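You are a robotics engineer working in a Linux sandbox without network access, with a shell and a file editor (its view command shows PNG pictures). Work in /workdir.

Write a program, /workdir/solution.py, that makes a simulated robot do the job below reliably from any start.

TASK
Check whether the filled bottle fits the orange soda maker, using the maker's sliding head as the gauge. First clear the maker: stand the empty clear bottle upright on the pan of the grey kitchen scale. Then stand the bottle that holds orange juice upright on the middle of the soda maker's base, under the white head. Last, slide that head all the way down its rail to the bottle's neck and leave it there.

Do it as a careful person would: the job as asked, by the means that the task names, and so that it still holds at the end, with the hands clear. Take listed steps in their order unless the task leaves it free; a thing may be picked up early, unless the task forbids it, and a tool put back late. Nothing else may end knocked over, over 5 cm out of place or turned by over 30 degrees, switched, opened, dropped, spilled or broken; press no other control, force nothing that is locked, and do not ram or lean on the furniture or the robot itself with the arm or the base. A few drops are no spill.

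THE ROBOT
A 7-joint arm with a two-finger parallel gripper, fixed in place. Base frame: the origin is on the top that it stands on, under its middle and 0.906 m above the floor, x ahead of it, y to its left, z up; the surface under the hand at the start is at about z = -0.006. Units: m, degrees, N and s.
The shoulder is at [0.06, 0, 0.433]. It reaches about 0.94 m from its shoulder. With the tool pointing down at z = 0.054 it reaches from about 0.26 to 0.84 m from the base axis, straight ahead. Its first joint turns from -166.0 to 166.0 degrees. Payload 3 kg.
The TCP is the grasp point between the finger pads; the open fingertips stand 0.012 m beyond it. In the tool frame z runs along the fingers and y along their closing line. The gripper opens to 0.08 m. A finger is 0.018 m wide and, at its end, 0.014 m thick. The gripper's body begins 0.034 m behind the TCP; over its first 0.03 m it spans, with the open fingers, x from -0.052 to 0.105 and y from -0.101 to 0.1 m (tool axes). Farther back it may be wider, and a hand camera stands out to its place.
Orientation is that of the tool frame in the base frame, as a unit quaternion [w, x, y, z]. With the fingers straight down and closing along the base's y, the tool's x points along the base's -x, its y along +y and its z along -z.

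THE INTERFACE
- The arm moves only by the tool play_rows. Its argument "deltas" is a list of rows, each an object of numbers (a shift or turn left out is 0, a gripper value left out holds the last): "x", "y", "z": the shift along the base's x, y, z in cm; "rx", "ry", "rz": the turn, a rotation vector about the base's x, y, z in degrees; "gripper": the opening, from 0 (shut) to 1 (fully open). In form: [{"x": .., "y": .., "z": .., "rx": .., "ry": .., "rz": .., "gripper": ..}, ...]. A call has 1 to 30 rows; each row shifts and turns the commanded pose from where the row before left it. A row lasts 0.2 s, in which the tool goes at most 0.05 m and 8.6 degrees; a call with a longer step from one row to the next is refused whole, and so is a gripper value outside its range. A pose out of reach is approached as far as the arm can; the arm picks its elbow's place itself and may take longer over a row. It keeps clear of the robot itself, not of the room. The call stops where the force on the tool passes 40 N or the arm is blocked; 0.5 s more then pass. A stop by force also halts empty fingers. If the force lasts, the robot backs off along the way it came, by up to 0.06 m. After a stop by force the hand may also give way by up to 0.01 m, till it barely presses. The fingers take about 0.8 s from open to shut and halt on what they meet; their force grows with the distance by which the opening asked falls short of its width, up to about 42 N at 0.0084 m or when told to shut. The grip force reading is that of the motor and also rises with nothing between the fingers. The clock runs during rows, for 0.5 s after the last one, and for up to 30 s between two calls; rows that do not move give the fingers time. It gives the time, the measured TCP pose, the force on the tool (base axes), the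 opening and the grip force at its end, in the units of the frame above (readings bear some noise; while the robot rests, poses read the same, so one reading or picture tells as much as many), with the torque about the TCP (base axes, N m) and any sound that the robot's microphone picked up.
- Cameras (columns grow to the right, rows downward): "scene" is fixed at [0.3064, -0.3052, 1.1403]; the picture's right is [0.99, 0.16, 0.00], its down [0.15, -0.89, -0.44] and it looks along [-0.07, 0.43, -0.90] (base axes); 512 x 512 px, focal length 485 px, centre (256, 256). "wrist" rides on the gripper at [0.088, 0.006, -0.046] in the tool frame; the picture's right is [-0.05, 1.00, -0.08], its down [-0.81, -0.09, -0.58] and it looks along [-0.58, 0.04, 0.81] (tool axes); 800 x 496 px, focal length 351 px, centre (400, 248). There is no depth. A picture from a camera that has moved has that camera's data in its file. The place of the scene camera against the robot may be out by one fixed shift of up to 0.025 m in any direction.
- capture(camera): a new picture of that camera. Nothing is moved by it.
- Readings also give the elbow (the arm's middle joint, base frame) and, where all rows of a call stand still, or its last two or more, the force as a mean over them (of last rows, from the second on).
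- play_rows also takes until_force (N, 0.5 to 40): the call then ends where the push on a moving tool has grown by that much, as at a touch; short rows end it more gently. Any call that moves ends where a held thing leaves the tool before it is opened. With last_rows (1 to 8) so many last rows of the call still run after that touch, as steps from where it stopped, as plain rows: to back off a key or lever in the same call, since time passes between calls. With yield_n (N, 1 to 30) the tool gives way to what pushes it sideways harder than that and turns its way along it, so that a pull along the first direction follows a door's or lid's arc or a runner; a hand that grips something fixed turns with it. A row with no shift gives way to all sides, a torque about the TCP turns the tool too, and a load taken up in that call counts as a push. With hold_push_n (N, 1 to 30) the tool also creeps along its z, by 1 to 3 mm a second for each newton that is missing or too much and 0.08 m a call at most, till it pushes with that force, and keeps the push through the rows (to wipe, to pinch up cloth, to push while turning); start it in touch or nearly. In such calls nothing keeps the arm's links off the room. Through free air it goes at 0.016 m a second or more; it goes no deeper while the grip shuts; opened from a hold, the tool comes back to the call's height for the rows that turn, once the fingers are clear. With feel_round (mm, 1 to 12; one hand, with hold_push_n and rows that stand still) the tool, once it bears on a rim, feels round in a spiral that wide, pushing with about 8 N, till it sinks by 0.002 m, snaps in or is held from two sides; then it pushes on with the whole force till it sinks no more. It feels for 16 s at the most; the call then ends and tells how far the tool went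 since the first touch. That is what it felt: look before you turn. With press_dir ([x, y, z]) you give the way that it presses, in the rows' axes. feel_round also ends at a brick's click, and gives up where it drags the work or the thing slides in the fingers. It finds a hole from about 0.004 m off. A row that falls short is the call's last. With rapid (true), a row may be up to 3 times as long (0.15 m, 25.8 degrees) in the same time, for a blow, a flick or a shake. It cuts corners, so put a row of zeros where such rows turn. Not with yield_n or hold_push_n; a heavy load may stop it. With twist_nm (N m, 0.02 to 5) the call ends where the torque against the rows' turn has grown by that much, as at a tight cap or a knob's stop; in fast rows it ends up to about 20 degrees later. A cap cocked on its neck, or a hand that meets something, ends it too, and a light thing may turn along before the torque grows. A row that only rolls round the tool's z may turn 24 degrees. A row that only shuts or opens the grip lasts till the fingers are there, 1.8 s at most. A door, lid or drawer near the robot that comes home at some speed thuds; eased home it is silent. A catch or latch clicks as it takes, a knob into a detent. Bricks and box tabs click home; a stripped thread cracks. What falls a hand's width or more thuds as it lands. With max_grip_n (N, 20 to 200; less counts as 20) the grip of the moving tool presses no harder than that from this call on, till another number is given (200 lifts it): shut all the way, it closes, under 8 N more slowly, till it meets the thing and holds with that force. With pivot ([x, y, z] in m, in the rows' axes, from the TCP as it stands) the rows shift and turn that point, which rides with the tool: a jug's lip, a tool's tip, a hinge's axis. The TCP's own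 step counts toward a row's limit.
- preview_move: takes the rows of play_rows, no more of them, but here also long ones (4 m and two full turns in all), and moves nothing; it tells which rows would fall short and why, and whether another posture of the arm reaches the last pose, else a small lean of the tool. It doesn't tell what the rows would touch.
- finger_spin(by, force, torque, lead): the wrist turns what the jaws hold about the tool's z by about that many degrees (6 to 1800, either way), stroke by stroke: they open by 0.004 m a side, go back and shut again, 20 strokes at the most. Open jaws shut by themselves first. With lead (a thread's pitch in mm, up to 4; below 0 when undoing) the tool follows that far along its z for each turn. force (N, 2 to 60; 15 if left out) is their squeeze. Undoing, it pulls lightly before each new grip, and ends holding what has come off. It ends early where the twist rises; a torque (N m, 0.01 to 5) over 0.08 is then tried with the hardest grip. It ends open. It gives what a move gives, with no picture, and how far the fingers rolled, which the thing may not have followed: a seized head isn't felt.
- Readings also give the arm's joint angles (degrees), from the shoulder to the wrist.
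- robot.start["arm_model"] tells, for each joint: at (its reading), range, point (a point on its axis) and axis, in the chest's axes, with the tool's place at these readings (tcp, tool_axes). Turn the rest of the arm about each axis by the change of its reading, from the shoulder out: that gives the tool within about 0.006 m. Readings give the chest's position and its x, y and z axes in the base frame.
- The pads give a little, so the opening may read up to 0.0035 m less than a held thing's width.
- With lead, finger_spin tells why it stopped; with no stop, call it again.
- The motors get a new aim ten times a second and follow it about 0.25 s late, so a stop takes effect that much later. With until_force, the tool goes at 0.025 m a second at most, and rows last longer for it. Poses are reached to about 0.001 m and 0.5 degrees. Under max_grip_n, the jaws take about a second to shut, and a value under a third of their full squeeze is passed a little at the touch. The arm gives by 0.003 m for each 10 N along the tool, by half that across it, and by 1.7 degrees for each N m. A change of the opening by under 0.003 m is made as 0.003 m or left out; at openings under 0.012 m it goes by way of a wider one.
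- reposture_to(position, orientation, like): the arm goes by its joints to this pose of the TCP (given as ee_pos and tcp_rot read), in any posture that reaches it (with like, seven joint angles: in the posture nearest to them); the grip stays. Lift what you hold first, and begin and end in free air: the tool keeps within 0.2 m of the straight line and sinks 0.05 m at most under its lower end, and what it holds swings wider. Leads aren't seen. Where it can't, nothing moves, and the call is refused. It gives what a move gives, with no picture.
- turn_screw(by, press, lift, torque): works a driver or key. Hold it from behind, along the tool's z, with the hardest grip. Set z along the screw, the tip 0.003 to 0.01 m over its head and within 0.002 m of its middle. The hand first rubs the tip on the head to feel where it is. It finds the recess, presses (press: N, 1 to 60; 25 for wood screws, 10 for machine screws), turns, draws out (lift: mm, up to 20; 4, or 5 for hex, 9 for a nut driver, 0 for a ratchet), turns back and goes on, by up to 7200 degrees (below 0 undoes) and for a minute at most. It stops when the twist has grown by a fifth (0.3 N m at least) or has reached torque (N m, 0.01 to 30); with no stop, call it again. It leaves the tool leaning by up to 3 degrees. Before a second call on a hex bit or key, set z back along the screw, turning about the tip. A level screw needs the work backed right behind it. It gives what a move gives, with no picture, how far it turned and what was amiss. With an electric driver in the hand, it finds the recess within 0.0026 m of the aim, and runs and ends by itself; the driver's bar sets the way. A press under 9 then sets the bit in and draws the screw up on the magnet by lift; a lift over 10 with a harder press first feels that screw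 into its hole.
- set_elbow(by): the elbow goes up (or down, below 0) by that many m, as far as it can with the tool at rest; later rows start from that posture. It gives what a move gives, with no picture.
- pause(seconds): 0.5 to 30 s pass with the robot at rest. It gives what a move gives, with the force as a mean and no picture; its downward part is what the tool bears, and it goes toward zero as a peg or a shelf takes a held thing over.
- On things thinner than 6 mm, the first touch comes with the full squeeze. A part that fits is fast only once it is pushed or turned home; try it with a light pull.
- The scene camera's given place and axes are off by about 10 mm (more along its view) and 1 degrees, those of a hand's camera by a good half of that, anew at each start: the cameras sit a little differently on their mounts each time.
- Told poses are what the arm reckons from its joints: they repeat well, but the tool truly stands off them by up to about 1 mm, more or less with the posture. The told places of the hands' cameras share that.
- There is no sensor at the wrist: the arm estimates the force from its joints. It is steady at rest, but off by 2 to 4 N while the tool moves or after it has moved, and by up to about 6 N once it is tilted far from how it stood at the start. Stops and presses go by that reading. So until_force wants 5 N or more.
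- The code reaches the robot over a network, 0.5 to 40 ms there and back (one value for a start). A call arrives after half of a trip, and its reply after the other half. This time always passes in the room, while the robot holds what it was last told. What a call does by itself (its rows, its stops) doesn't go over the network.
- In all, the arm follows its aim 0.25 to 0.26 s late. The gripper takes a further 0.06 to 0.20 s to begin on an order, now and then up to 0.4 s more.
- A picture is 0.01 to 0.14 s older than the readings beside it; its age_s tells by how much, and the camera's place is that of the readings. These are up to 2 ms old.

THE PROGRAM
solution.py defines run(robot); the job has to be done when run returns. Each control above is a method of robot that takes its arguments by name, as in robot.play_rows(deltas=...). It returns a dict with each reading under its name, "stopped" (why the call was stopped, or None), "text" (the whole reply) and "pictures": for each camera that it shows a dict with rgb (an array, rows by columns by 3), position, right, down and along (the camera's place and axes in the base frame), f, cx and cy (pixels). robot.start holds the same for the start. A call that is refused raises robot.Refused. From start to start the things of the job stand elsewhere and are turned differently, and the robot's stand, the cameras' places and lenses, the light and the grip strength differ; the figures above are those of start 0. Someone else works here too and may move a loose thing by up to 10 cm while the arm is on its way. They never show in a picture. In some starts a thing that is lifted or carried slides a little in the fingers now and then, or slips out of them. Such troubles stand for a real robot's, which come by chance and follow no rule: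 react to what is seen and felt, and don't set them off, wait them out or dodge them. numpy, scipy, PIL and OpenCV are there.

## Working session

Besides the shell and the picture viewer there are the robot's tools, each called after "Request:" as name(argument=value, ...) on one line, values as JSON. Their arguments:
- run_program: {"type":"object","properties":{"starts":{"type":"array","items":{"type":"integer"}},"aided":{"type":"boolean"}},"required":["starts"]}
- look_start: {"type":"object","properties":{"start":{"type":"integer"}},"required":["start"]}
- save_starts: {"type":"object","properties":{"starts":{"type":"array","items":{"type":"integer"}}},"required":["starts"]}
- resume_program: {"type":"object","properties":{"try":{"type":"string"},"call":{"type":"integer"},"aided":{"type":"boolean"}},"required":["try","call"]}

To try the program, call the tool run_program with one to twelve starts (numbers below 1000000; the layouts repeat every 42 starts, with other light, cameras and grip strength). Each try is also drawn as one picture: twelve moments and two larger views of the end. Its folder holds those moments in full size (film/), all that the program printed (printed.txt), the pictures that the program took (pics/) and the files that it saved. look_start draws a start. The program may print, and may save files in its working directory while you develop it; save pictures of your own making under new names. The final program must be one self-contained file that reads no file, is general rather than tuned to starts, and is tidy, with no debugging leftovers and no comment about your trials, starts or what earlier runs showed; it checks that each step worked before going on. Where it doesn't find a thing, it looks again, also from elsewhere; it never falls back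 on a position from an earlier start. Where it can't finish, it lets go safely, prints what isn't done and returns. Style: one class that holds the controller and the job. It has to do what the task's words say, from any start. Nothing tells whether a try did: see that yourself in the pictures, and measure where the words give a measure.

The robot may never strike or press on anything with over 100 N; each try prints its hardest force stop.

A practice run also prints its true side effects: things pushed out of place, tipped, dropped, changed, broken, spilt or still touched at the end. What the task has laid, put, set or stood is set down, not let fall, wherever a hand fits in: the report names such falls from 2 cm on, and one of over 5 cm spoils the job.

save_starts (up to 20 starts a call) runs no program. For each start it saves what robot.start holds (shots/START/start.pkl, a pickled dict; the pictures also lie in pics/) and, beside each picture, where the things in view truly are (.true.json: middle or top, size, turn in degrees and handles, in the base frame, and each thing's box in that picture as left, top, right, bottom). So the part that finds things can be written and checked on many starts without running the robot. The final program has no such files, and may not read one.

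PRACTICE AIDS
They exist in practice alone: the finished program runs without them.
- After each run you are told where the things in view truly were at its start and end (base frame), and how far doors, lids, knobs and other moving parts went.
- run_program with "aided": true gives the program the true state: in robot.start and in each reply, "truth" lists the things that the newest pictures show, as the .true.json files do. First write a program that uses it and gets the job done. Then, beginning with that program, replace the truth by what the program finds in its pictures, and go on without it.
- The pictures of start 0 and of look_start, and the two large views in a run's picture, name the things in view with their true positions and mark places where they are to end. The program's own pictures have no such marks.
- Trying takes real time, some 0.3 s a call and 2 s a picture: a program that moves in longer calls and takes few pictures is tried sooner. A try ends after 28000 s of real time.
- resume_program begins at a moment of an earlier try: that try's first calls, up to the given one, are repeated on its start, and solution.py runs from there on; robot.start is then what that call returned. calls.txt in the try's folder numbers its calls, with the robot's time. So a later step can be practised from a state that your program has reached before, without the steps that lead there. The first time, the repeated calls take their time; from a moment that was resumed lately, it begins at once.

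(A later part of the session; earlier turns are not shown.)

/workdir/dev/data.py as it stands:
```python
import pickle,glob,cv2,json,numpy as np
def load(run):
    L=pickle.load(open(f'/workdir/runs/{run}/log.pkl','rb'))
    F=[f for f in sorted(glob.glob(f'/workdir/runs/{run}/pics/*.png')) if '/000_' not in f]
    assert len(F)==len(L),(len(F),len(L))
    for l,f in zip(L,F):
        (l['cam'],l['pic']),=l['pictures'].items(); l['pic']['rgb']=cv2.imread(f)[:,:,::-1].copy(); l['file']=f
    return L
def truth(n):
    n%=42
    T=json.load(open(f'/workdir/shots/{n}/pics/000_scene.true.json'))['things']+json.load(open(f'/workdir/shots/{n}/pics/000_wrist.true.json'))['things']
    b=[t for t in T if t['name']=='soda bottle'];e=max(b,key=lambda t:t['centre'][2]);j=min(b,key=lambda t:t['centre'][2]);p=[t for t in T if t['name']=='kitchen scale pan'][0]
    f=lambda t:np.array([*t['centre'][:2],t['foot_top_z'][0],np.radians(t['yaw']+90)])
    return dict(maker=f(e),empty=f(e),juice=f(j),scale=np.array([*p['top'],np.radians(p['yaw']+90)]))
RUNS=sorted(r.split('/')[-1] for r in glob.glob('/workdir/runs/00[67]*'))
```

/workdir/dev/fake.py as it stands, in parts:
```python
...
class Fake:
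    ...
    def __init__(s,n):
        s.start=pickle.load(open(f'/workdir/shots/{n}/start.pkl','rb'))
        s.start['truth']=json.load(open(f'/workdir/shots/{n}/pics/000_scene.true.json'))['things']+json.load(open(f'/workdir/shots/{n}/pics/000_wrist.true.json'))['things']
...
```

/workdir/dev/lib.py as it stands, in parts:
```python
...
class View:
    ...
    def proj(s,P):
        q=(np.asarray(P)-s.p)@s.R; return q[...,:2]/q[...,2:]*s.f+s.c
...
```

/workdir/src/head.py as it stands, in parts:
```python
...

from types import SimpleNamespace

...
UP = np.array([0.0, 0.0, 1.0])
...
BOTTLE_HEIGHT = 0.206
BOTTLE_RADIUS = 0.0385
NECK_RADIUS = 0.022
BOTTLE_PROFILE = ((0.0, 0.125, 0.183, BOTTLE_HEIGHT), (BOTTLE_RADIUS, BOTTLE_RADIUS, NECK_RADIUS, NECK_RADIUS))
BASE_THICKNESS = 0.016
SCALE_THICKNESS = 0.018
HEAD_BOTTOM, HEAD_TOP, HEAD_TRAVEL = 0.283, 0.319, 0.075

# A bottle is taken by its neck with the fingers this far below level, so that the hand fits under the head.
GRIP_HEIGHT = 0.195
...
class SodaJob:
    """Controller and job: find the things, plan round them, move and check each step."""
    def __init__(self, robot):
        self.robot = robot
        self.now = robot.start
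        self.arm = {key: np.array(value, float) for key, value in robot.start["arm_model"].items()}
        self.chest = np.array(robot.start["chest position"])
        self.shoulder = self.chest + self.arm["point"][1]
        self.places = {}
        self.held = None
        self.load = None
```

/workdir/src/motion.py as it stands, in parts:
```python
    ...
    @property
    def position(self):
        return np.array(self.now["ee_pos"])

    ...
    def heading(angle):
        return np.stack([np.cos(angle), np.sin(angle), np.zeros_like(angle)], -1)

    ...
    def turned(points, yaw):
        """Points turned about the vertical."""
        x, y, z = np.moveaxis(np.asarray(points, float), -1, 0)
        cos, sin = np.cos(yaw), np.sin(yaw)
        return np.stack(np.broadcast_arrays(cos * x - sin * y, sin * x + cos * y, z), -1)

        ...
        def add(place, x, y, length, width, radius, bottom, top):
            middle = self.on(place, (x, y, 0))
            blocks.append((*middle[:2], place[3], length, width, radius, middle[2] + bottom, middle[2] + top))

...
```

View /workdir/dev/m.png

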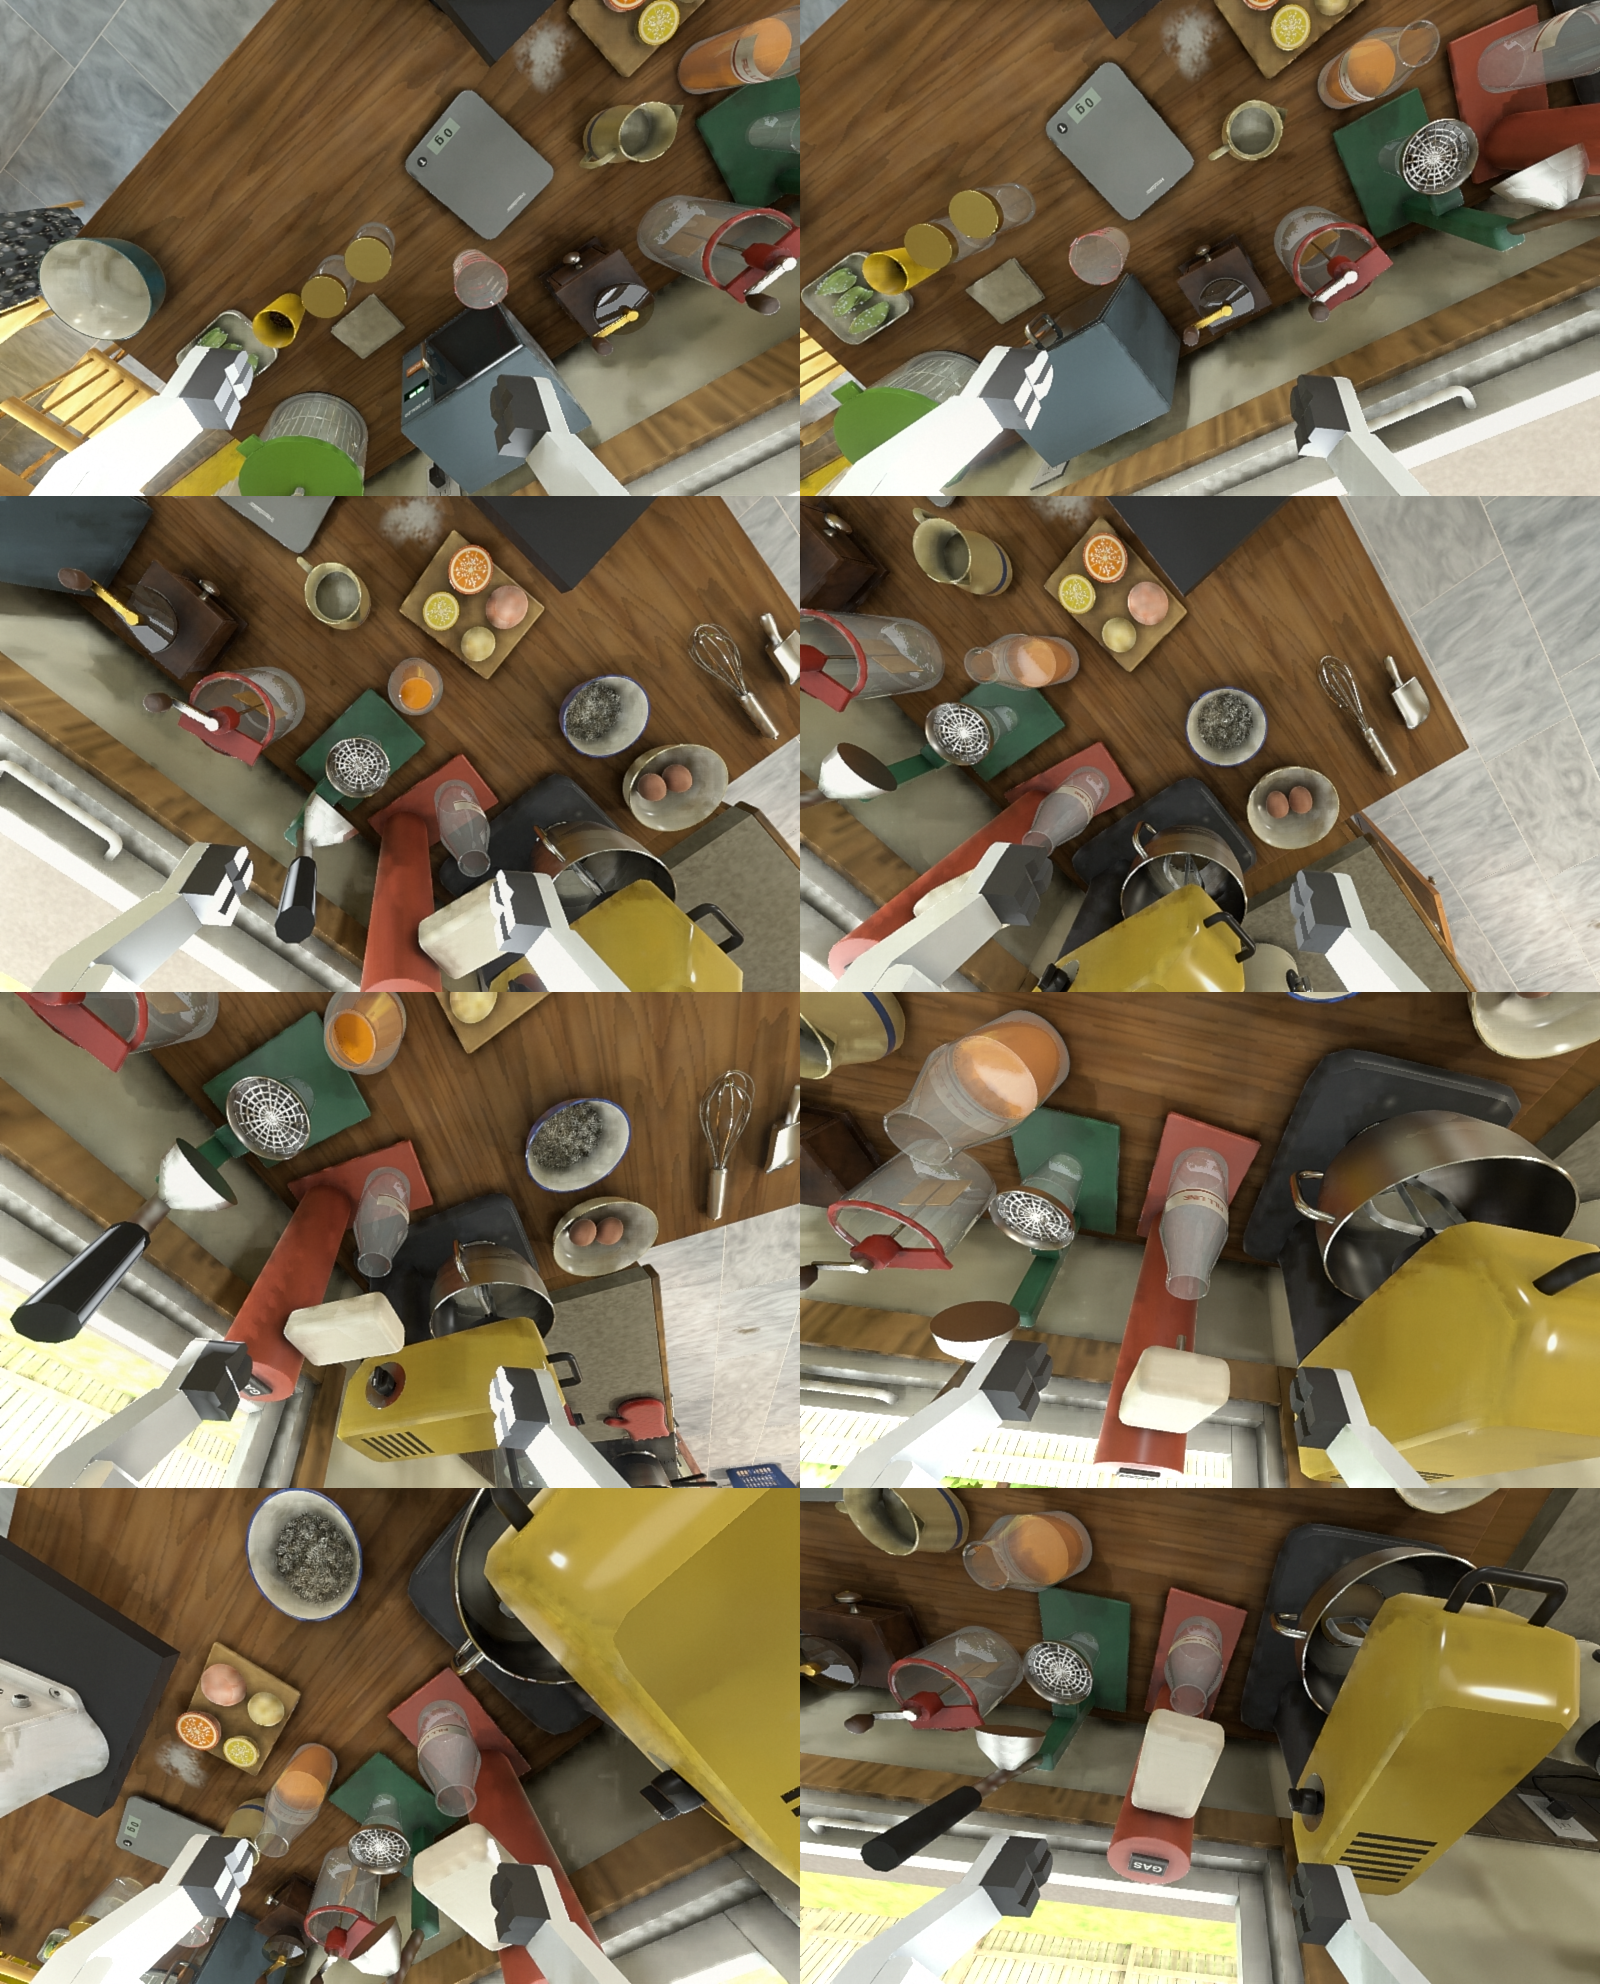

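```bash
cd /workdir && python -c "
import sys; sys.path.insert(0,'dev')
from data import *
import cv2
L=load('007_start1')
W=[l for l in L[7:] if l['cam']=='wrist']
ims=[]
for l in W:
    im=cv2.resize(l['pic']['rgb'][:,:,::-1],(600,372),interpolation=cv2.INTER_AREA); cv2.putText(im,l['tag'],(5,20),0,0.7,(0,255,0),2); ims.append(im)
while len(ims)%3: ims.append(ims[0]*0)
m=np.vstack([np.hstack(ims[i:i+3]) for i in range(0,len(ims),3)])
cv2.imwrite('dev/m.png',m)
"
```

```text
(no output)
```

View /workdir/dev/m.png

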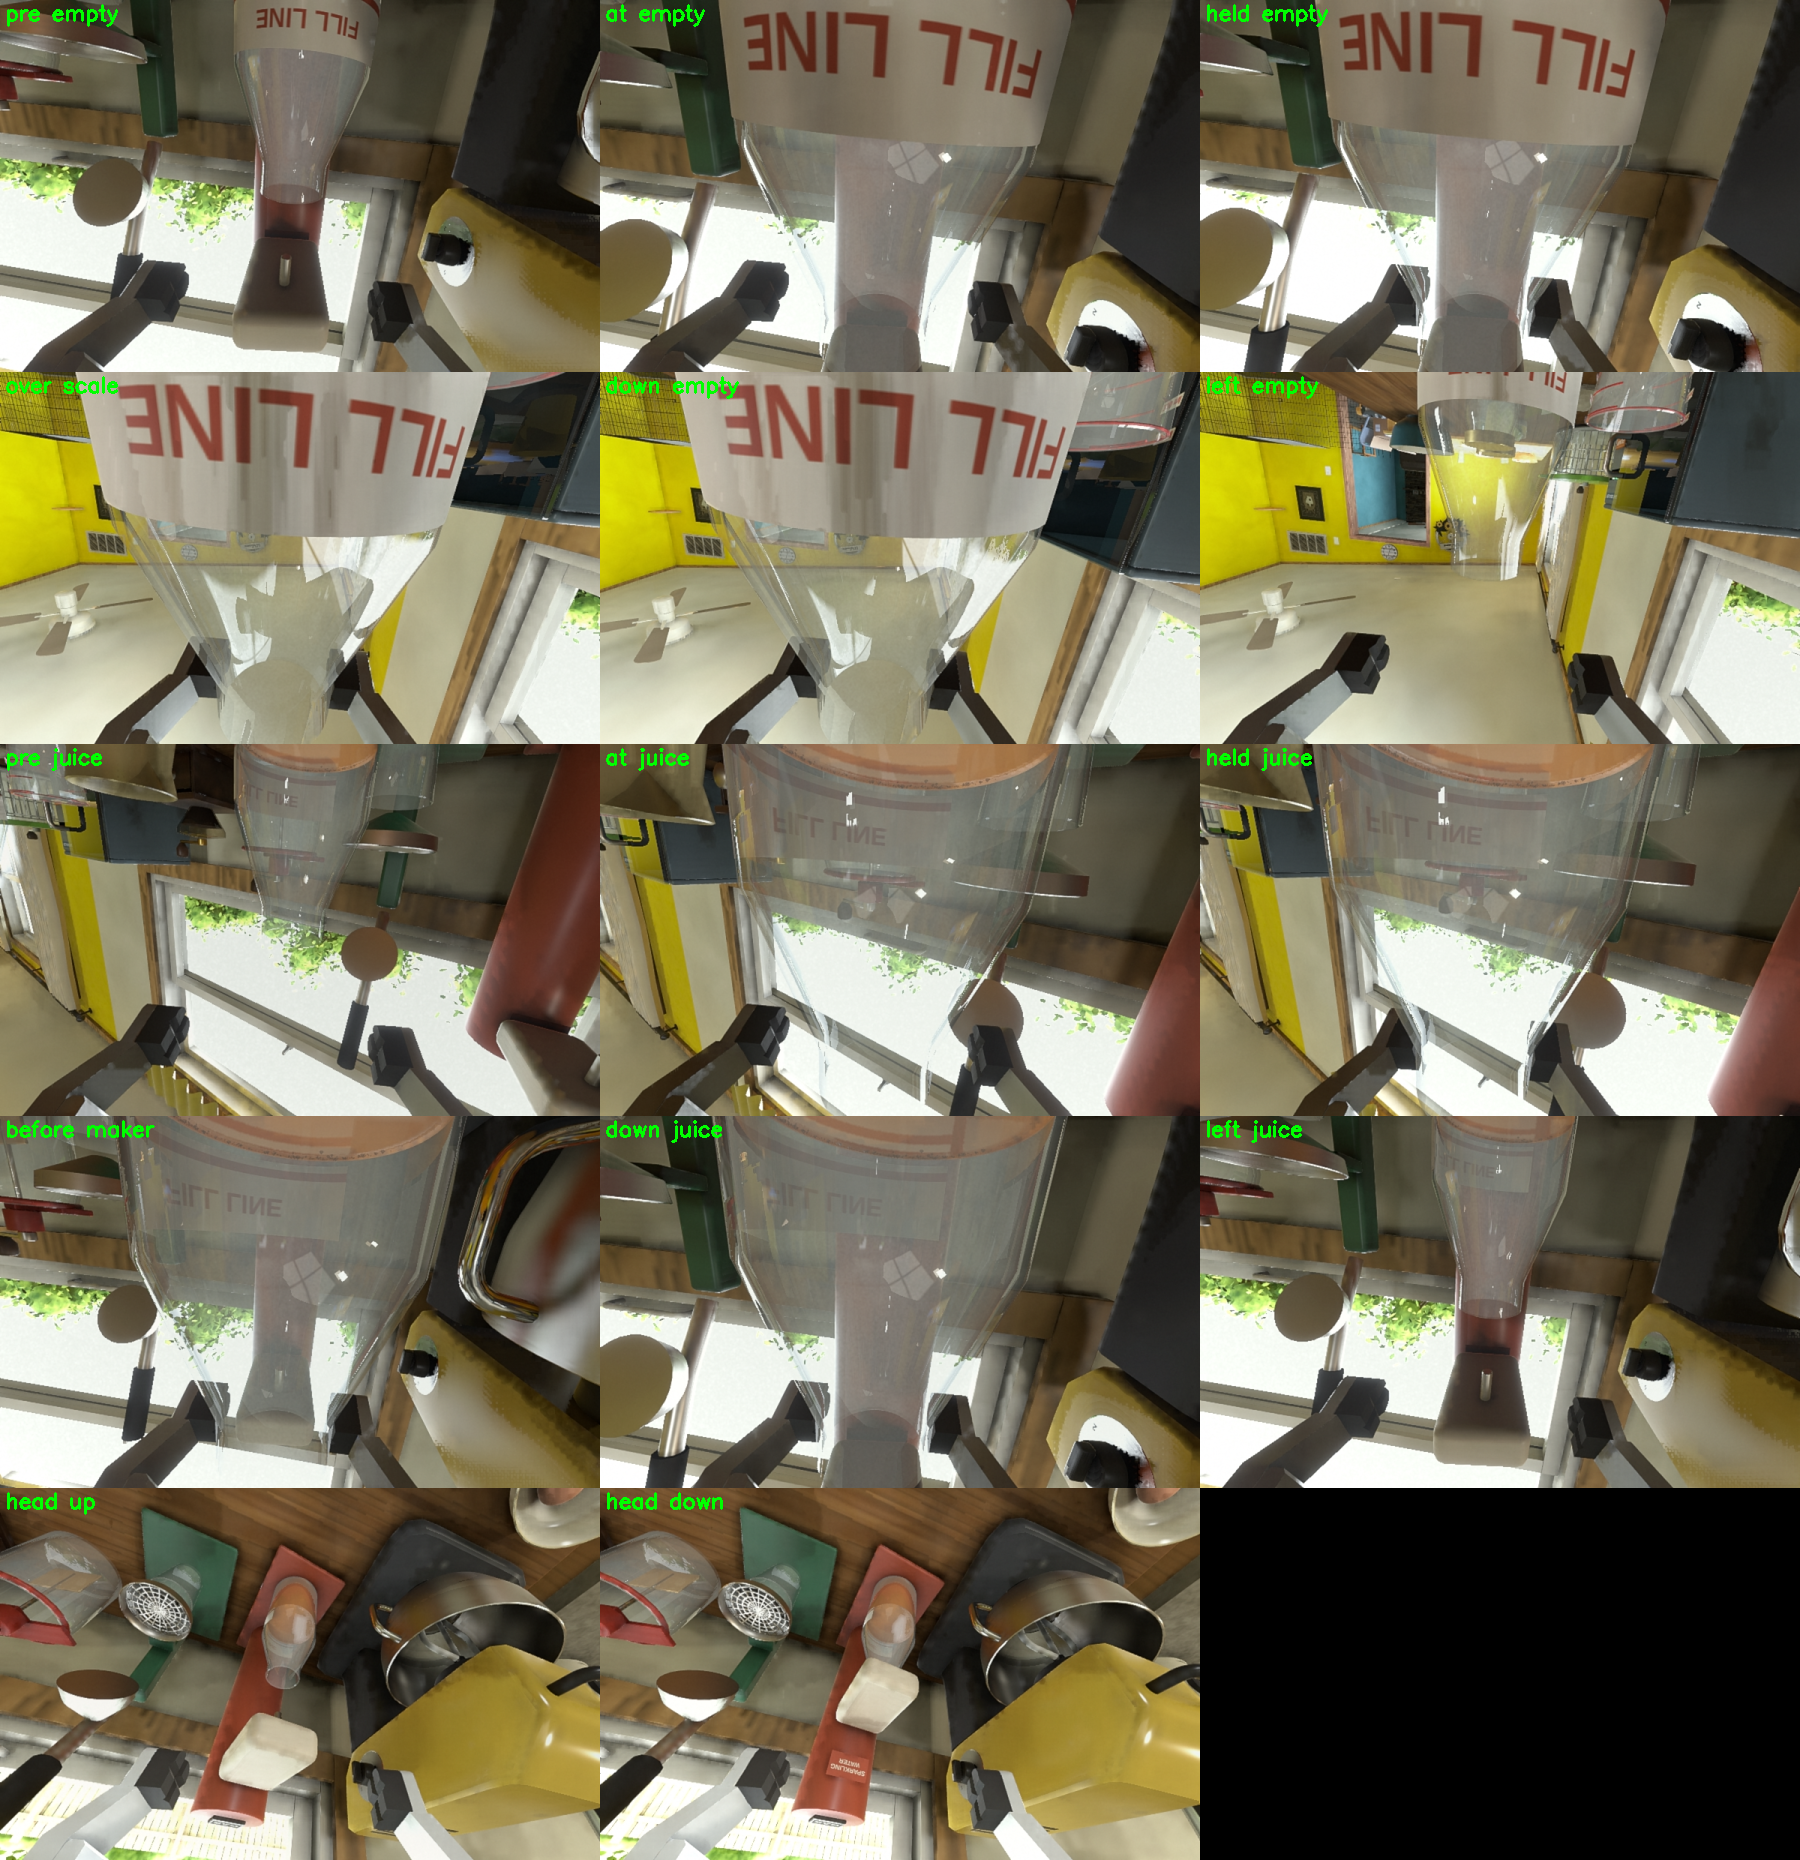

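```bash
cd /workdir/dev && cat > t4.py <<'E'
from lib import *
from data import *
np.set_printoptions(precision=2,suppress=True,linewidth=200)
def on(p,q): return p[:3]+Ro.from_euler('z',p[3]).apply(q)
tiles=[]
for n in range(30):
    S=pickle.load(open(f'/workdir/shots/{n}/start.pkl','rb'));T=truth(n)
    row=[]
    for k,off,half in (('maker',(0.05,0,0.15),0.2),('juice',(0,0,.08),0.12),('scale',(-.02,0,0),0.16)):
        v=View(S['pictures']['scene']);P=on(T[k],off);uv=v.proj(P);r=half*v.f/np.linalg.norm(P-v.p)
        M=np.array([[r/70,0,uv[0]-r],[0,r/70,uv[1]-r]]);row.append(cv2.warpAffine(v.rgb,M,(140,140),flags=cv2.WARP_INVERSE_MAP|1))
    t=np.hstack(row)[:,:,::-1].copy();cv2.putText(t,str(n),(2,14),0,.5,(0,255,0),2);tiles.append(t)
tiles+= [tiles[0]*0]*2
cv2.imwrite('m.png',np.vstack([np.hstack(tiles[i:i+4]) for i in range(0,32,4)]))
E
python t4.py; grep -n "REFUSED" -B6 -A3 ../runs/007_start20/trace.txt | cut -c1-260
```

```text
51-   play_r 3 55.0 [0.3134, 0.4314, 0.1933] F [0.8, 0.8, -2.1] g 0.0797 0.1 [32, 59, 54, 106, -80, 119, -194] 
52-   play_r 5 56.5 [0.2536, 0.4906, 0.2241] F [1.1, 0.5, -2.3] g 0.0797 0.0 [44, 61, 55, 95, -76, 125, -196] 
53-   pause 0 57.6 [0.2534, 0.4909, 0.2243] F [1.0, 0.4, -2.3] g 0.0797 0.0 [44, 61, 55, 95, -76, 125, -196] 
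54-   capture 12 wrist left juice
55-   capture 13 scene left juice
56-   repost 0 60.5 [0.3673, 0.587, 0.3673] F [1.5, 1.4, -1.1] g 0.0797 0.1 [73, 27, 6, 105, -84, 78, -196] 
57:   REFUSED reposture_to it found no way there; nothing moved
58-   play_r 7 62.0 [0.3685, 0.5798, 0.2838] F [1.4, 1.1, -1.8] g 0.0797 0.0 [76, 31, 0, 110, -90, 68, -209] out of reach, approached as far as the arm can: row 5 (row 5: joint 7 at its end (1 is at the shoulder); short by 0.007 m and 2.0 degrees)
59-Traceback (most recent call last):
60-  File "solution.py", line 446, in run
```

View /workdir/dev/m.png

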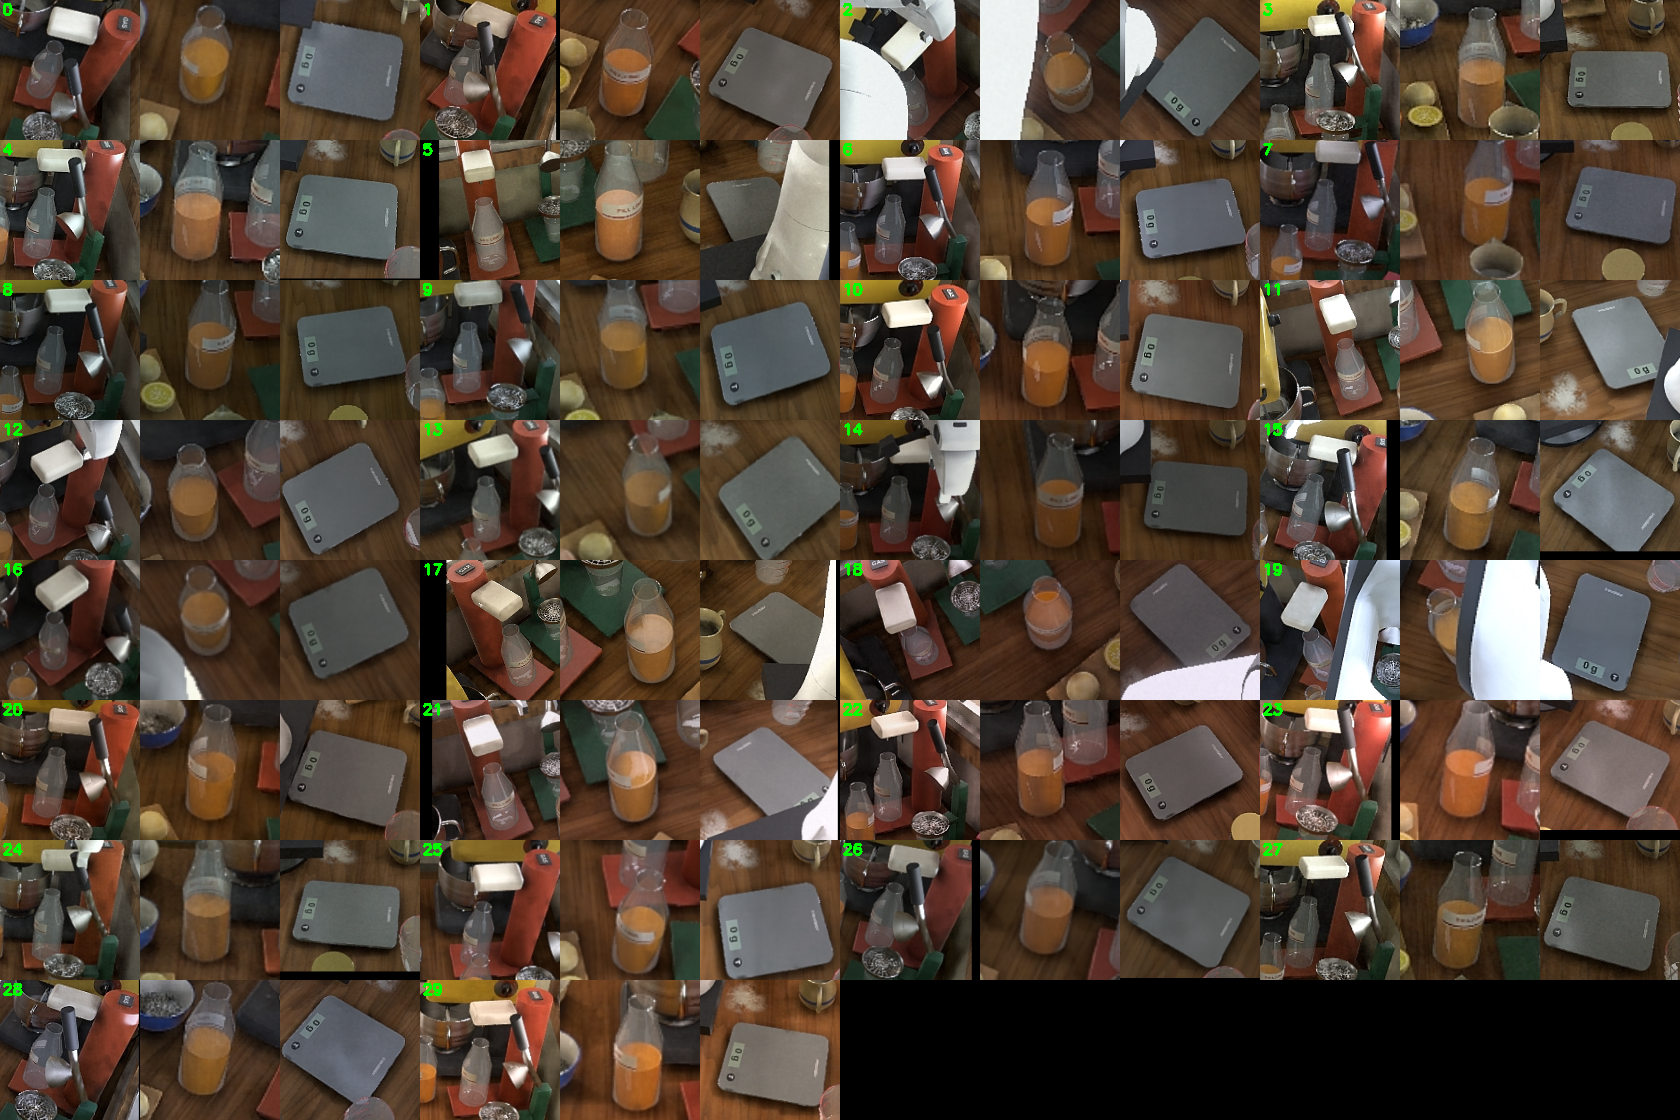

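```bash
cd /workdir && cat > src/vision.py <<'E'

    # ------------------------------------------------------------------ pictures

    def look(self, camera="wrist"):
        self.now = self.robot.pause(seconds=0.6)
        return self.prepared(self.robot.capture(camera=camera)["pictures"][camera], camera)

    def prepared(self, picture, camera):
        """A view: the camera's data, colour cues from 0 to 1, and edges as complex numbers of twice their angle."""
        rgb = np.ascontiguousarray(picture["rgb"], np.uint8)
        axes = Rotation.from_matrix(np.column_stack([picture[key] for key in ("right", "down", "along")]))
        view = SimpleNamespace(camera=camera, rgb=rgb, position=np.array(picture["position"], float), axes=axes,
                               focal=picture["f"], centre=complex(picture["cx"] - 0.5, picture["cy"] - 0.5), edges=[])
        for blur in (3.0, 1.5, 0.8):
            smooth = cv2.GaussianBlur(rgb.astype(np.float32), (0, 0), blur)
            slope = blur * (cv2.Sobel(smooth, -1, 1, 0) + 1j * cv2.Sobel(smooth, -1, 0, 1)) / 8
            view.contrast = (slope ** 2).mean(2)
            view.edges.append(view.contrast / ((abs(slope) ** 2).mean(2) + 6))
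        view.colour = np.log(smooth + 4)
        red, green, blue = np.moveaxis(view.colour, 2, 0)
        if camera not in self.wood:
            self.wood[camera] = np.median(view.colour[(red - green > 0.15) & (green - blue > 0.2)], 0)

        def ramp(value, low, high):
            return ((value - low) / (high - low)).clip(0, 1)

        light = red - self.wood[camera][0]
        neutral = ramp(np.ptp(view.colour, axis=2), 0.5, 0.3)
        view.cues = {"paint": ramp(red - 2 * green + blue, 0, 0.25) * ramp(red - green, 0.3, 0.55),
                     "grey": neutral * ramp(light, -0.7, -0.4),
                     "white": neutral * ramp(light, 0, 0.3),
                     "juice": (ramp(red - green, 0.15, 0.3) * ramp(green - blue, 0.1, 0.35) * ramp(light, 0.05, 0.35)
                               * ramp(red - 2 * green + blue, 0.4, 0.15)),
                     "wood": ramp(abs(np.diff(view.colour - self.wood[camera])).max(2), 0.25, 0.12)}
        return view

    def pose(self, view):
        """Place and axes of a view's camera, with the correction of its mount."""
        mount = self.mount[view.camera]
        return view.position + view.axes.apply(mount[:3]), (view.axes * Rotation.from_rotvec(mount[3:])).as_matrix()

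    def project(self, view, points):
        """Pixels (column + row j) of points; far outside the picture for those behind the camera."""
        eye, axes = self.pose(view)
        x, y, depth = np.moveaxis((points - eye) @ axes, -1, 0)
        return view.centre + view.focal * (x + 1j * y) / depth.clip(1e-6)

    def rays(self, view, pixels):
        slope = (pixels - view.centre) / view.focal
        rays = np.stack([slope.real, slope.imag, np.ones(slope.shape)], -1) @ self.pose(view)[1].T
        return rays / np.linalg.norm(rays, axis=-1, keepdims=True)

    @staticmethod
    def sample(image, pixels):
        """An image's values at pixels (0 outside it), and which pixels lie in it."""
        columns, rows = np.rint(pixels.real), np.rint(pixels.imag)
        inside = (columns >= 0) & (columns < image.shape[1]) & (rows >= 0) & (rows < image.shape[0])
        return image[(rows * inside).astype(int), (columns * inside).astype(int)] * inside, inside

    def calibrate(self, views):
        """Correct the hand camera's mount so that rays to the same spot from different views meet."""
        sift = cv2.SIFT_create(3000, contrastThreshold=0.015, enable_precise_upscale=True)
        features = [(view, *sift.detectAndCompute(cv2.cvtColor(view.rgb, cv2.COLOR_RGB2GRAY), None)) for view in views]
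        pairs = []
        for (one, spots, looks), (other, other_spots, other_looks) in combinations(features, 2):
            if min(len(spots), len(other_spots)) > 8 and np.linalg.norm(one.position - other.position) > 0.03:
                pixels = [(complex(*spots[best.queryIdx].pt), complex(*other_spots[best.trainIdx].pt))
                          for best, second in cv2.BFMatcher().knnMatch(looks, other_looks, k=2)
                          if best.distance < 0.75 * second.distance]
                pairs.append((one, other, np.reshape(pixels, (-1, 2))))

        def misses(mount):
            self.mount["wrist"] = mount
            parts = [0.3 * mount / np.repeat([0.005, 0.01], 3)]
            for one, other, pixels in pairs:
                rays = np.stack([self.rays(one, pixels[:, 0]), self.rays(other, pixels[:, 1])])
                normals = np.cross(self.pose(one)[0] - self.pose(other)[0], rays)
                parts.append(one.focal * (normals[0] * rays[1]).sum(1) / np.sqrt((normals ** 2).sum((0, 2))))
            return np.concatenate(parts)

        for limit in (10, 2):
            kept = abs(misses(self.mount["wrist"])) < limit
            self.mount["wrist"] = least_squares(lambda mount: misses(mount)[kept], self.mount["wrist"],
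                                                loss="cauchy", f_scale=limit / 5, x_scale=0.005).x

    # ------------------------------------------------------------------ what things look like

    @staticmethod
    def border(corners, height):
        """Short strokes along a level line through corners."""
        strokes = []
        for start, end in zip(np.array(corners[:-1]), np.array(corners[1:])):
            marks = np.linspace((*start, height), (*end, height), int(np.linalg.norm(end - start) / 0.014) + 2)
            strokes.append(np.stack([marks[:-1], marks[1:]], 1))
        return np.concatenate(strokes)

    def ring(self, radius, height, angles):
        """Strokes of a level circle about the origin."""
        return radius * self.heading(angles[..., None] + (-0.02, 0.02)) + height * UP

    def flanks(self, eye, profile, heights):
        """Strokes of the two sides of an upright round body, as seen from eyes."""
        heights = np.add.outer(heights, (-0.001, 0.001))
        radii = np.interp(heights, *profile)
        taper = np.diff(radii) / np.diff(heights)
        x, y, z = eye.T[:, :, None, None]
        spread = np.arccos(((radii + taper * (z - heights)) / np.hypot(x, y)).clip(-1, 1))
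        return np.concatenate([radii[..., None] * self.heading(np.arctan2(y, x) + side * spread) + heights[..., None] * UP
                               for side in (-1, 1)], 1)

    def outline(self, name, places, view):
        """Pixels and normals of the edges that a thing would show at each of some places."""
        eye = self.turned(self.pose(view)[0] - places[:, :3], -places[:, 3])
        if name == "maker":
            parts = [self.border([(0.07, -0.065), (-0.065, -0.065), (-0.065, 0.065), (0.07, 0.065)], 0),
                     self.flanks(eye, ([0], [COLUMN_RADIUS]), np.linspace(0.04, 0.32, 10)) + (COLUMN_X, 0, 0)]
        elif name == "head":
            parts = [self.border([(0.07, -0.031), (-0.033, -0.031), (-0.033, 0.031), (0.07, 0.031)], height)
                     for height in (HEAD_BOTTOM + 0.003, HEAD_TOP - 0.003)]
        elif name == "scale":
            parts = [self.border([(-0.125, -0.08), (0.085, -0.08), (0.085, 0.08), (-0.125, 0.08), (-0.125, -0.08)], 0)]
        else:
            facing = np.arctan2(eye[:, 1:2], eye[:, :1])
            parts = [self.flanks(eye, BOTTLE_PROFILE, np.linspace(0.012, 0.2, 14)),
                     self.ring(BOTTLE_RADIUS, 0.002, facing + np.linspace(-1.3, 1.3, 6)),
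                     self.ring(NECK_RADIUS, BOTTLE_HEIGHT, facing + np.arange(8) * np.pi / 4)]
        strokes = np.concatenate([np.broadcast_to(part, (len(places), *part.shape[-3:])) for part in parts], 1)
        ends = self.project(view, self.on(places[:, None, None], strokes))
        return ends.mean(2), 1j * np.exp(1j * np.angle(ends[..., 1] - ends[..., 0]))

    def likeness(self, name, places, views, sharpness=-1):
        """How well views show a thing's edges, and its colours, at each of some places (0 to 1 each)."""
        found, expected = np.zeros((2, 2, len(places)))
        for view in views:
            pixels, normals = self.outline(name, places, view)
            edges, inside = self.sample(view.edges[sharpness], pixels)
            found[0] += ((edges / normals ** 2).real.clip(0) ** 4).mean(1)
            expected[0] += inside.mean(1)
            for cue, points in PATCHES[name]:
                shade, inside = self.sample(view.cues[cue], self.project(view, self.on(places[:, None], points)))
                found[1] += shade.mean(1) / len(PATCHES[name])
                expected[1] += inside.mean(1) / len(PATCHES[name])
        return found / expected.clip(0.3 * len(views))

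    def search(self, name, views, guess, spread):
        """The place within `spread` of a guess that fits best, by ever finer random tries."""
        random = np.random.default_rng(0)
        spread = np.asarray(spread, float)
        grain = np.minimum(spread, (0.012, 0.012, 0.004, 0.2))
        count = int(np.clip(np.prod((2 * spread / (0.012, 0.012, 0.02, 0.5)).clip(1)), 400, 20000))
        places = guess + random.uniform(-spread, spread, (count, 4))
        for sharpness, part in ((0, 1.5), (0, 1), (0, 0.5), (1, 0.25), (1, 0.1), (1, 0)):
            best = places[np.argsort(-self.likeness(name, places, views, sharpness).sum(0))[:40]]
            places = np.vstack([best, best.repeat(15, 0) + random.normal(0, part * grain, (600, 4))])
            places = places.clip(guess - spread, guess + spread)
        return self.refined(name, views, best[0], spread > 0)

    def refined(self, name, views, place, free):
        """A place whose free numbers are fitted to the nearest edges in the views."""
        def moved(change):
            return (place + change * free)[None]

        for reach in (4, 3, 2):
            offsets = np.arange(-reach, reach + 0.1, 0.5)
            targets = []
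            for view in views:
                pixels, normals = (part[0] for part in self.outline(name, place[None], view))
                contrast = self.sample(view.contrast, pixels[:, None] + offsets * normals[:, None])[0]
                contrast = (contrast / normals[:, None] ** 2).real.clip(0) * np.exp(-(offsets / reach) ** 2)
                peak = contrast.max(1)
                shift = (contrast ** 3 @ offsets) / (contrast ** 3 + 1e-9).sum(1)
                targets.append((view, pixels + shift * normals, peak / (peak + 6) / normals))

            def misses(change):
                return np.concatenate([((self.outline(name, moved(change), view)[0][0] - target) * weight).real
                                       for view, target, weight in targets] + [change * (100, 100, 100, 10)])

            place = moved(least_squares(misses, np.zeros(4), loss="cauchy", f_scale=reach / 3, x_scale=0.002).x)[0]
        return place
E
python - <<'E'
s=open('/workdir/src/head.py').read()
s=s.replace("from types import","from itertools import combinations\nfrom types import")
s=s.replace("SCALE_THICKNESS = 0.018\n","SCALE_THICKNESS = 0.018\nCOLUMN_X, COLUMN_RADIUS = 0.122, 0.044\n")
s=s.replace("# A bottle is taken","""# Spots of each thing, in its own frame, and the colour cue that they show.
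PATCHES = {
    "maker": [("paint", [(COLUMN_X, 0, z) for z in np.linspace(0.05, 0.33, 8)]),
              ("paint", [(x, y, 0) for x in (-0.05, 0, 0.05) for y in (-0.05, 0.05)]),
              ("white", [(x, 0, 0.3) for x in (-0.01, 0.02, 0.05)])],
    "head": [("white", [(x, y, HEAD_TOP) for x in (-0.02, 0.02, 0.06) for y in (-0.02, 0.02)]),
             ("white", [(-0.035, y, HEAD_BOTTOM + 0.012) for y in (-0.02, 0.02)])],
    "scale": [("grey", [(x, y, 0) for x in (-0.11, -0.05, 0.01, 0.07) for y in (-0.065, 0, 0.065)]),
              ("wood", [(x, y, -SCALE_THICKNESS) for x, y in ((-0.15, 0), (0.11, 0), (-0.08, -0.105), (-0.08, 0.105),
                                                              (0.04, -0.105), (0.04, 0.105))])],
    "juice": [("juice", [(x, y, z) for x in (-0.018, 0.018) for y in (-0.018, 0.018) for z in (0.02, 0.075)])],
    "empty": []}

# A bottle is taken""")
s=s.replace("        self.places = {}\n","        self.mount = {\"wrist\": np.zeros(6), \"scene\": np.zeros(6)}\n        self.wood = {}\n        self.places = {}\n")
open('/workdir/src/head.py','w').write(s)
E
cat src/head.py src/motion.py src/vision.py > dev/sol.py
cat > dev/v1.py <<'E'
from data import *
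from sol import *
import time,sys
np.set_printoptions(precision=2,suppress=True,linewidth=200)
class F:
    def __init__(s,n): s.start=pickle.load(open(f'/workdir/shots/{n}/start.pkl','rb'))
def err(p,t):
    d=p-t; return np.r_[1000*SodaJob.turned(d[:3],-t[3]),np.degrees((d[3]+np.pi)%(2*np.pi)-np.pi)].round(1)
for run in RUNS:
    n=int(run.split('start')[1]);L=load(run);T=truth(n);j=SodaJob(F(n));t=time.time()
    V=[j.prepared(l['pic'],'wrist') for l in L[:7]]
    j.calibrate(V[:4]);t1=time.time()
    m=j.search('maker',V[:4],np.array([.4,.2,.011,0]),[.5,.7,0,np.pi]);t2=time.time()
    print(run,'maker0',err(m,T['maker']),j.likeness('maker',m[None],V[:4],1).T,round(t1-t,1),round(t2-t1,1))
    j.calibrate(V)
    m=j.search('maker',V,m,[.02,.02,.012,.1]);print('    maker',err(m,T['maker']),j.likeness('maker',m[None],V,1).T)
    for k,g,s in(('empty',m,[.1,.1,0,0]),('juice',np.r_[j.on(m,(-.1,-.15,-.016)),m[3]],[.4,.4,0,0]),('scale',np.r_[j.on(m,(-.2,-.5,.002)),m[3]],[.35,.35,0,np.pi/2]),('head',m-(0,0,.035,0),[0,0,.045,0])):
        p=j.search(k,V,g,s);print('   ',k,err(p,T.get(k,T['maker'])),j.likeness(k,p[None],V,1).T)
    print('   ',round(time.time()-t,1))
E
cd dev && python v1.py
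```

```text
006_start3 maker0 [-0.6  0.8  2.   0. ] [[0.55 0.74]] 1.8 1.2
    maker [-1.2  0.7 -2.7  0.1] [[0.59 0.74]]
    empty [ 1.6  1.8 -2.7  0.1] [[0.59 0.  ]]
    juice [-0.   0.9 -2.7 83.1] [[0.53 0.7 ]]
    scale [ 6.8  5.7 -2.7 -0.2] [[0.48 0.9 ]]
    head [-1.2  0.7  0.4  0.1] [[0.33 0.98]]
    7.9
006_start4 maker0 [ 1.  -5.4  2.  -1.1] [[0.43 0.82]] 1.4 1.3
    maker [ 1.2 -0.2 -1.1 -0.8] [[0.53 0.78]]
    empty [ 3.   0.9 -1.1 -0.8] [[0.5 0. ]]
    juice [-0.7  1.5 -1.1 60.2] [[0.58 0.85]]
    scale [ 8.   4.1 -1.1  0.4] [[0.53 0.92]]
    head [ 1.2 -0.2  3.  -0.8] [[0.38 0.98]]
    7.3
007_start1 maker0 [ 0.   1.3 -3.   0. ] [[0.56 0.74]] 1.5 1.2
    maker [-0.1  1.2 -2.4  0.4] [[0.59 0.72]]
    empty [ 2.1  2.8 -2.4  0.4] [[0.46 0.  ]]
    juice [  -0.1   -1.    -2.4 -115.6] [[0.59 0.77]]
    scale [ 8.8  5.4 -2.4  0.4] [[0.49 0.93]]
    head [-0.1  1.2  2.8  0.4] [[0.32 0.78]]
    7.2
007_start11 maker0 [-6.7 -2.5 -2.  -1. ] [[0.52 0.71]] 1.5 1.1
    maker [-3.3  1.1 -3.6 -0.4] [[0.56 0.77]]
    empty [-0.2  3.  -3.6 -0.4] [[0.49 0.  ]]
    juice [ -1.1  -0.9  -3.6 119.6] [[0.59 0.88]]
    scale [ 7.1  5.1 -3.6  0.1] [[0.51 0.92]]
    head [-3.3  1.1  0.4 -0.4] [[0.43 0.97]]
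    7.6
007_start15 maker0 [-0.6 -0.9  2.  -0.4] [[0.65 0.77]] 1.4 1.2
    maker [-1.5 -1.2 -2.7 -0. ] [[0.62 0.79]]
    empty [ 0.9  0.3 -2.7 -0. ] [[0.54 0.  ]]
    juice [  0.    1.6  -2.7 145. ] [[0.59 0.82]]
    scale [ 8.4 -5.5 -2.7 -0.5] [[0.47 0.85]]
    head [-1.5 -1.2  0.3 -0. ] [[0.42 0.94]]
    7.5
007_start2 maker0 [ 1.  -2.1 -2.   1.2] [[0.53 0.64]] 1.6 1.2
    maker [ 0.5 -0.2 -4.7 -0.5] [[0.61 0.71]]
    empty [ 3.3  1.6 -4.7 -0.5] [[0.57 0.  ]]
    juice [180.5 381.8  -4.7 -90.5] [[0.04 0.84]]
    scale [ 8.3 -5.5 -4.7  0.4] [[0.5  0.91]]
    head [ 0.5 -0.2  0.9 -0.5] [[0.33 0.87]]
    8.1
007_start20 maker0 [ 0.4 -3.1 -3.  -1.3] [[0.49 0.69]] 1.3 1.2
    maker [ 1.2 -0.2 -2.3 -1.1] [[0.56 0.7 ]]
    empty [ 3.2  0.3 -2.3 -1.1] [[0.55 0.  ]]
    juice [ 1.6 -0.5 -2.3 -8.1] [[0.53 0.69]]
    scale [ 7.6  5.2 -2.3 -0.1] [[0.51 0.86]]
    head [ 1.2 -0.2 -0.5 -1.1] [[0.38 0.66]]
    6.7
007_start25 maker0 [ 1.4  0.   4.  -0.6] [[0.53 0.67]] 1.4 1.3
    maker [ 1.6  1.1 -4.5 -0.7] [[0.59 0.71]]
    empty [ 3.2  2.  -4.5 -0.7] [[0.46 0.  ]]
    juice [  0.9  -0.1  -4.5 -34.7] [[0.55 0.29]]
    scale [ 8.3  4.9 -4.5 -0.3] [[0.51 0.88]]
    head [ 1.6  1.1 -0.5 -0.7] [[0.45 0.98]]
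    7.5
007_start29 maker0 [-0.4 -0.2 -1.  -1. ] [[0.55 0.75]] 1.6 1.3
    maker [-0.8 -0.5 -1.6 -0.5] [[0.55 0.77]]
    empty [ 1.3  0.5 -1.6 -0.5] [[0.61 0.  ]]
    juice [-0.7  0.6 -1.6 -2.5] [[0.59 0.5 ]]
    scale [ 7.2  4.9 -1.6  0. ] [[0.46 0.9 ]]
    head [-0.8 -0.5  0.3 -0.5] [[0.37 0.98]]
    8.2
007_start8 maker0 [ 1.5  1.2  3.  -1.9] [[0.5  0.81]] 1.3 1.2
    maker [-0.1  0.  -4.1 -0.4] [[0.55 0.79]]
    empty [ 2.   1.9 -4.1 -0.4] [[0.47 0.  ]]
    juice [   0.3   -1.4   -4.1 -136.4] [[0.47 0.7 ]]
    scale [ 7.3 -4.8 -4.1 -0.6] [[0.45 0.96]]
    head [-0.1  0.   0.6 -0.4] [[0.52 1.  ]]
    7.2
```

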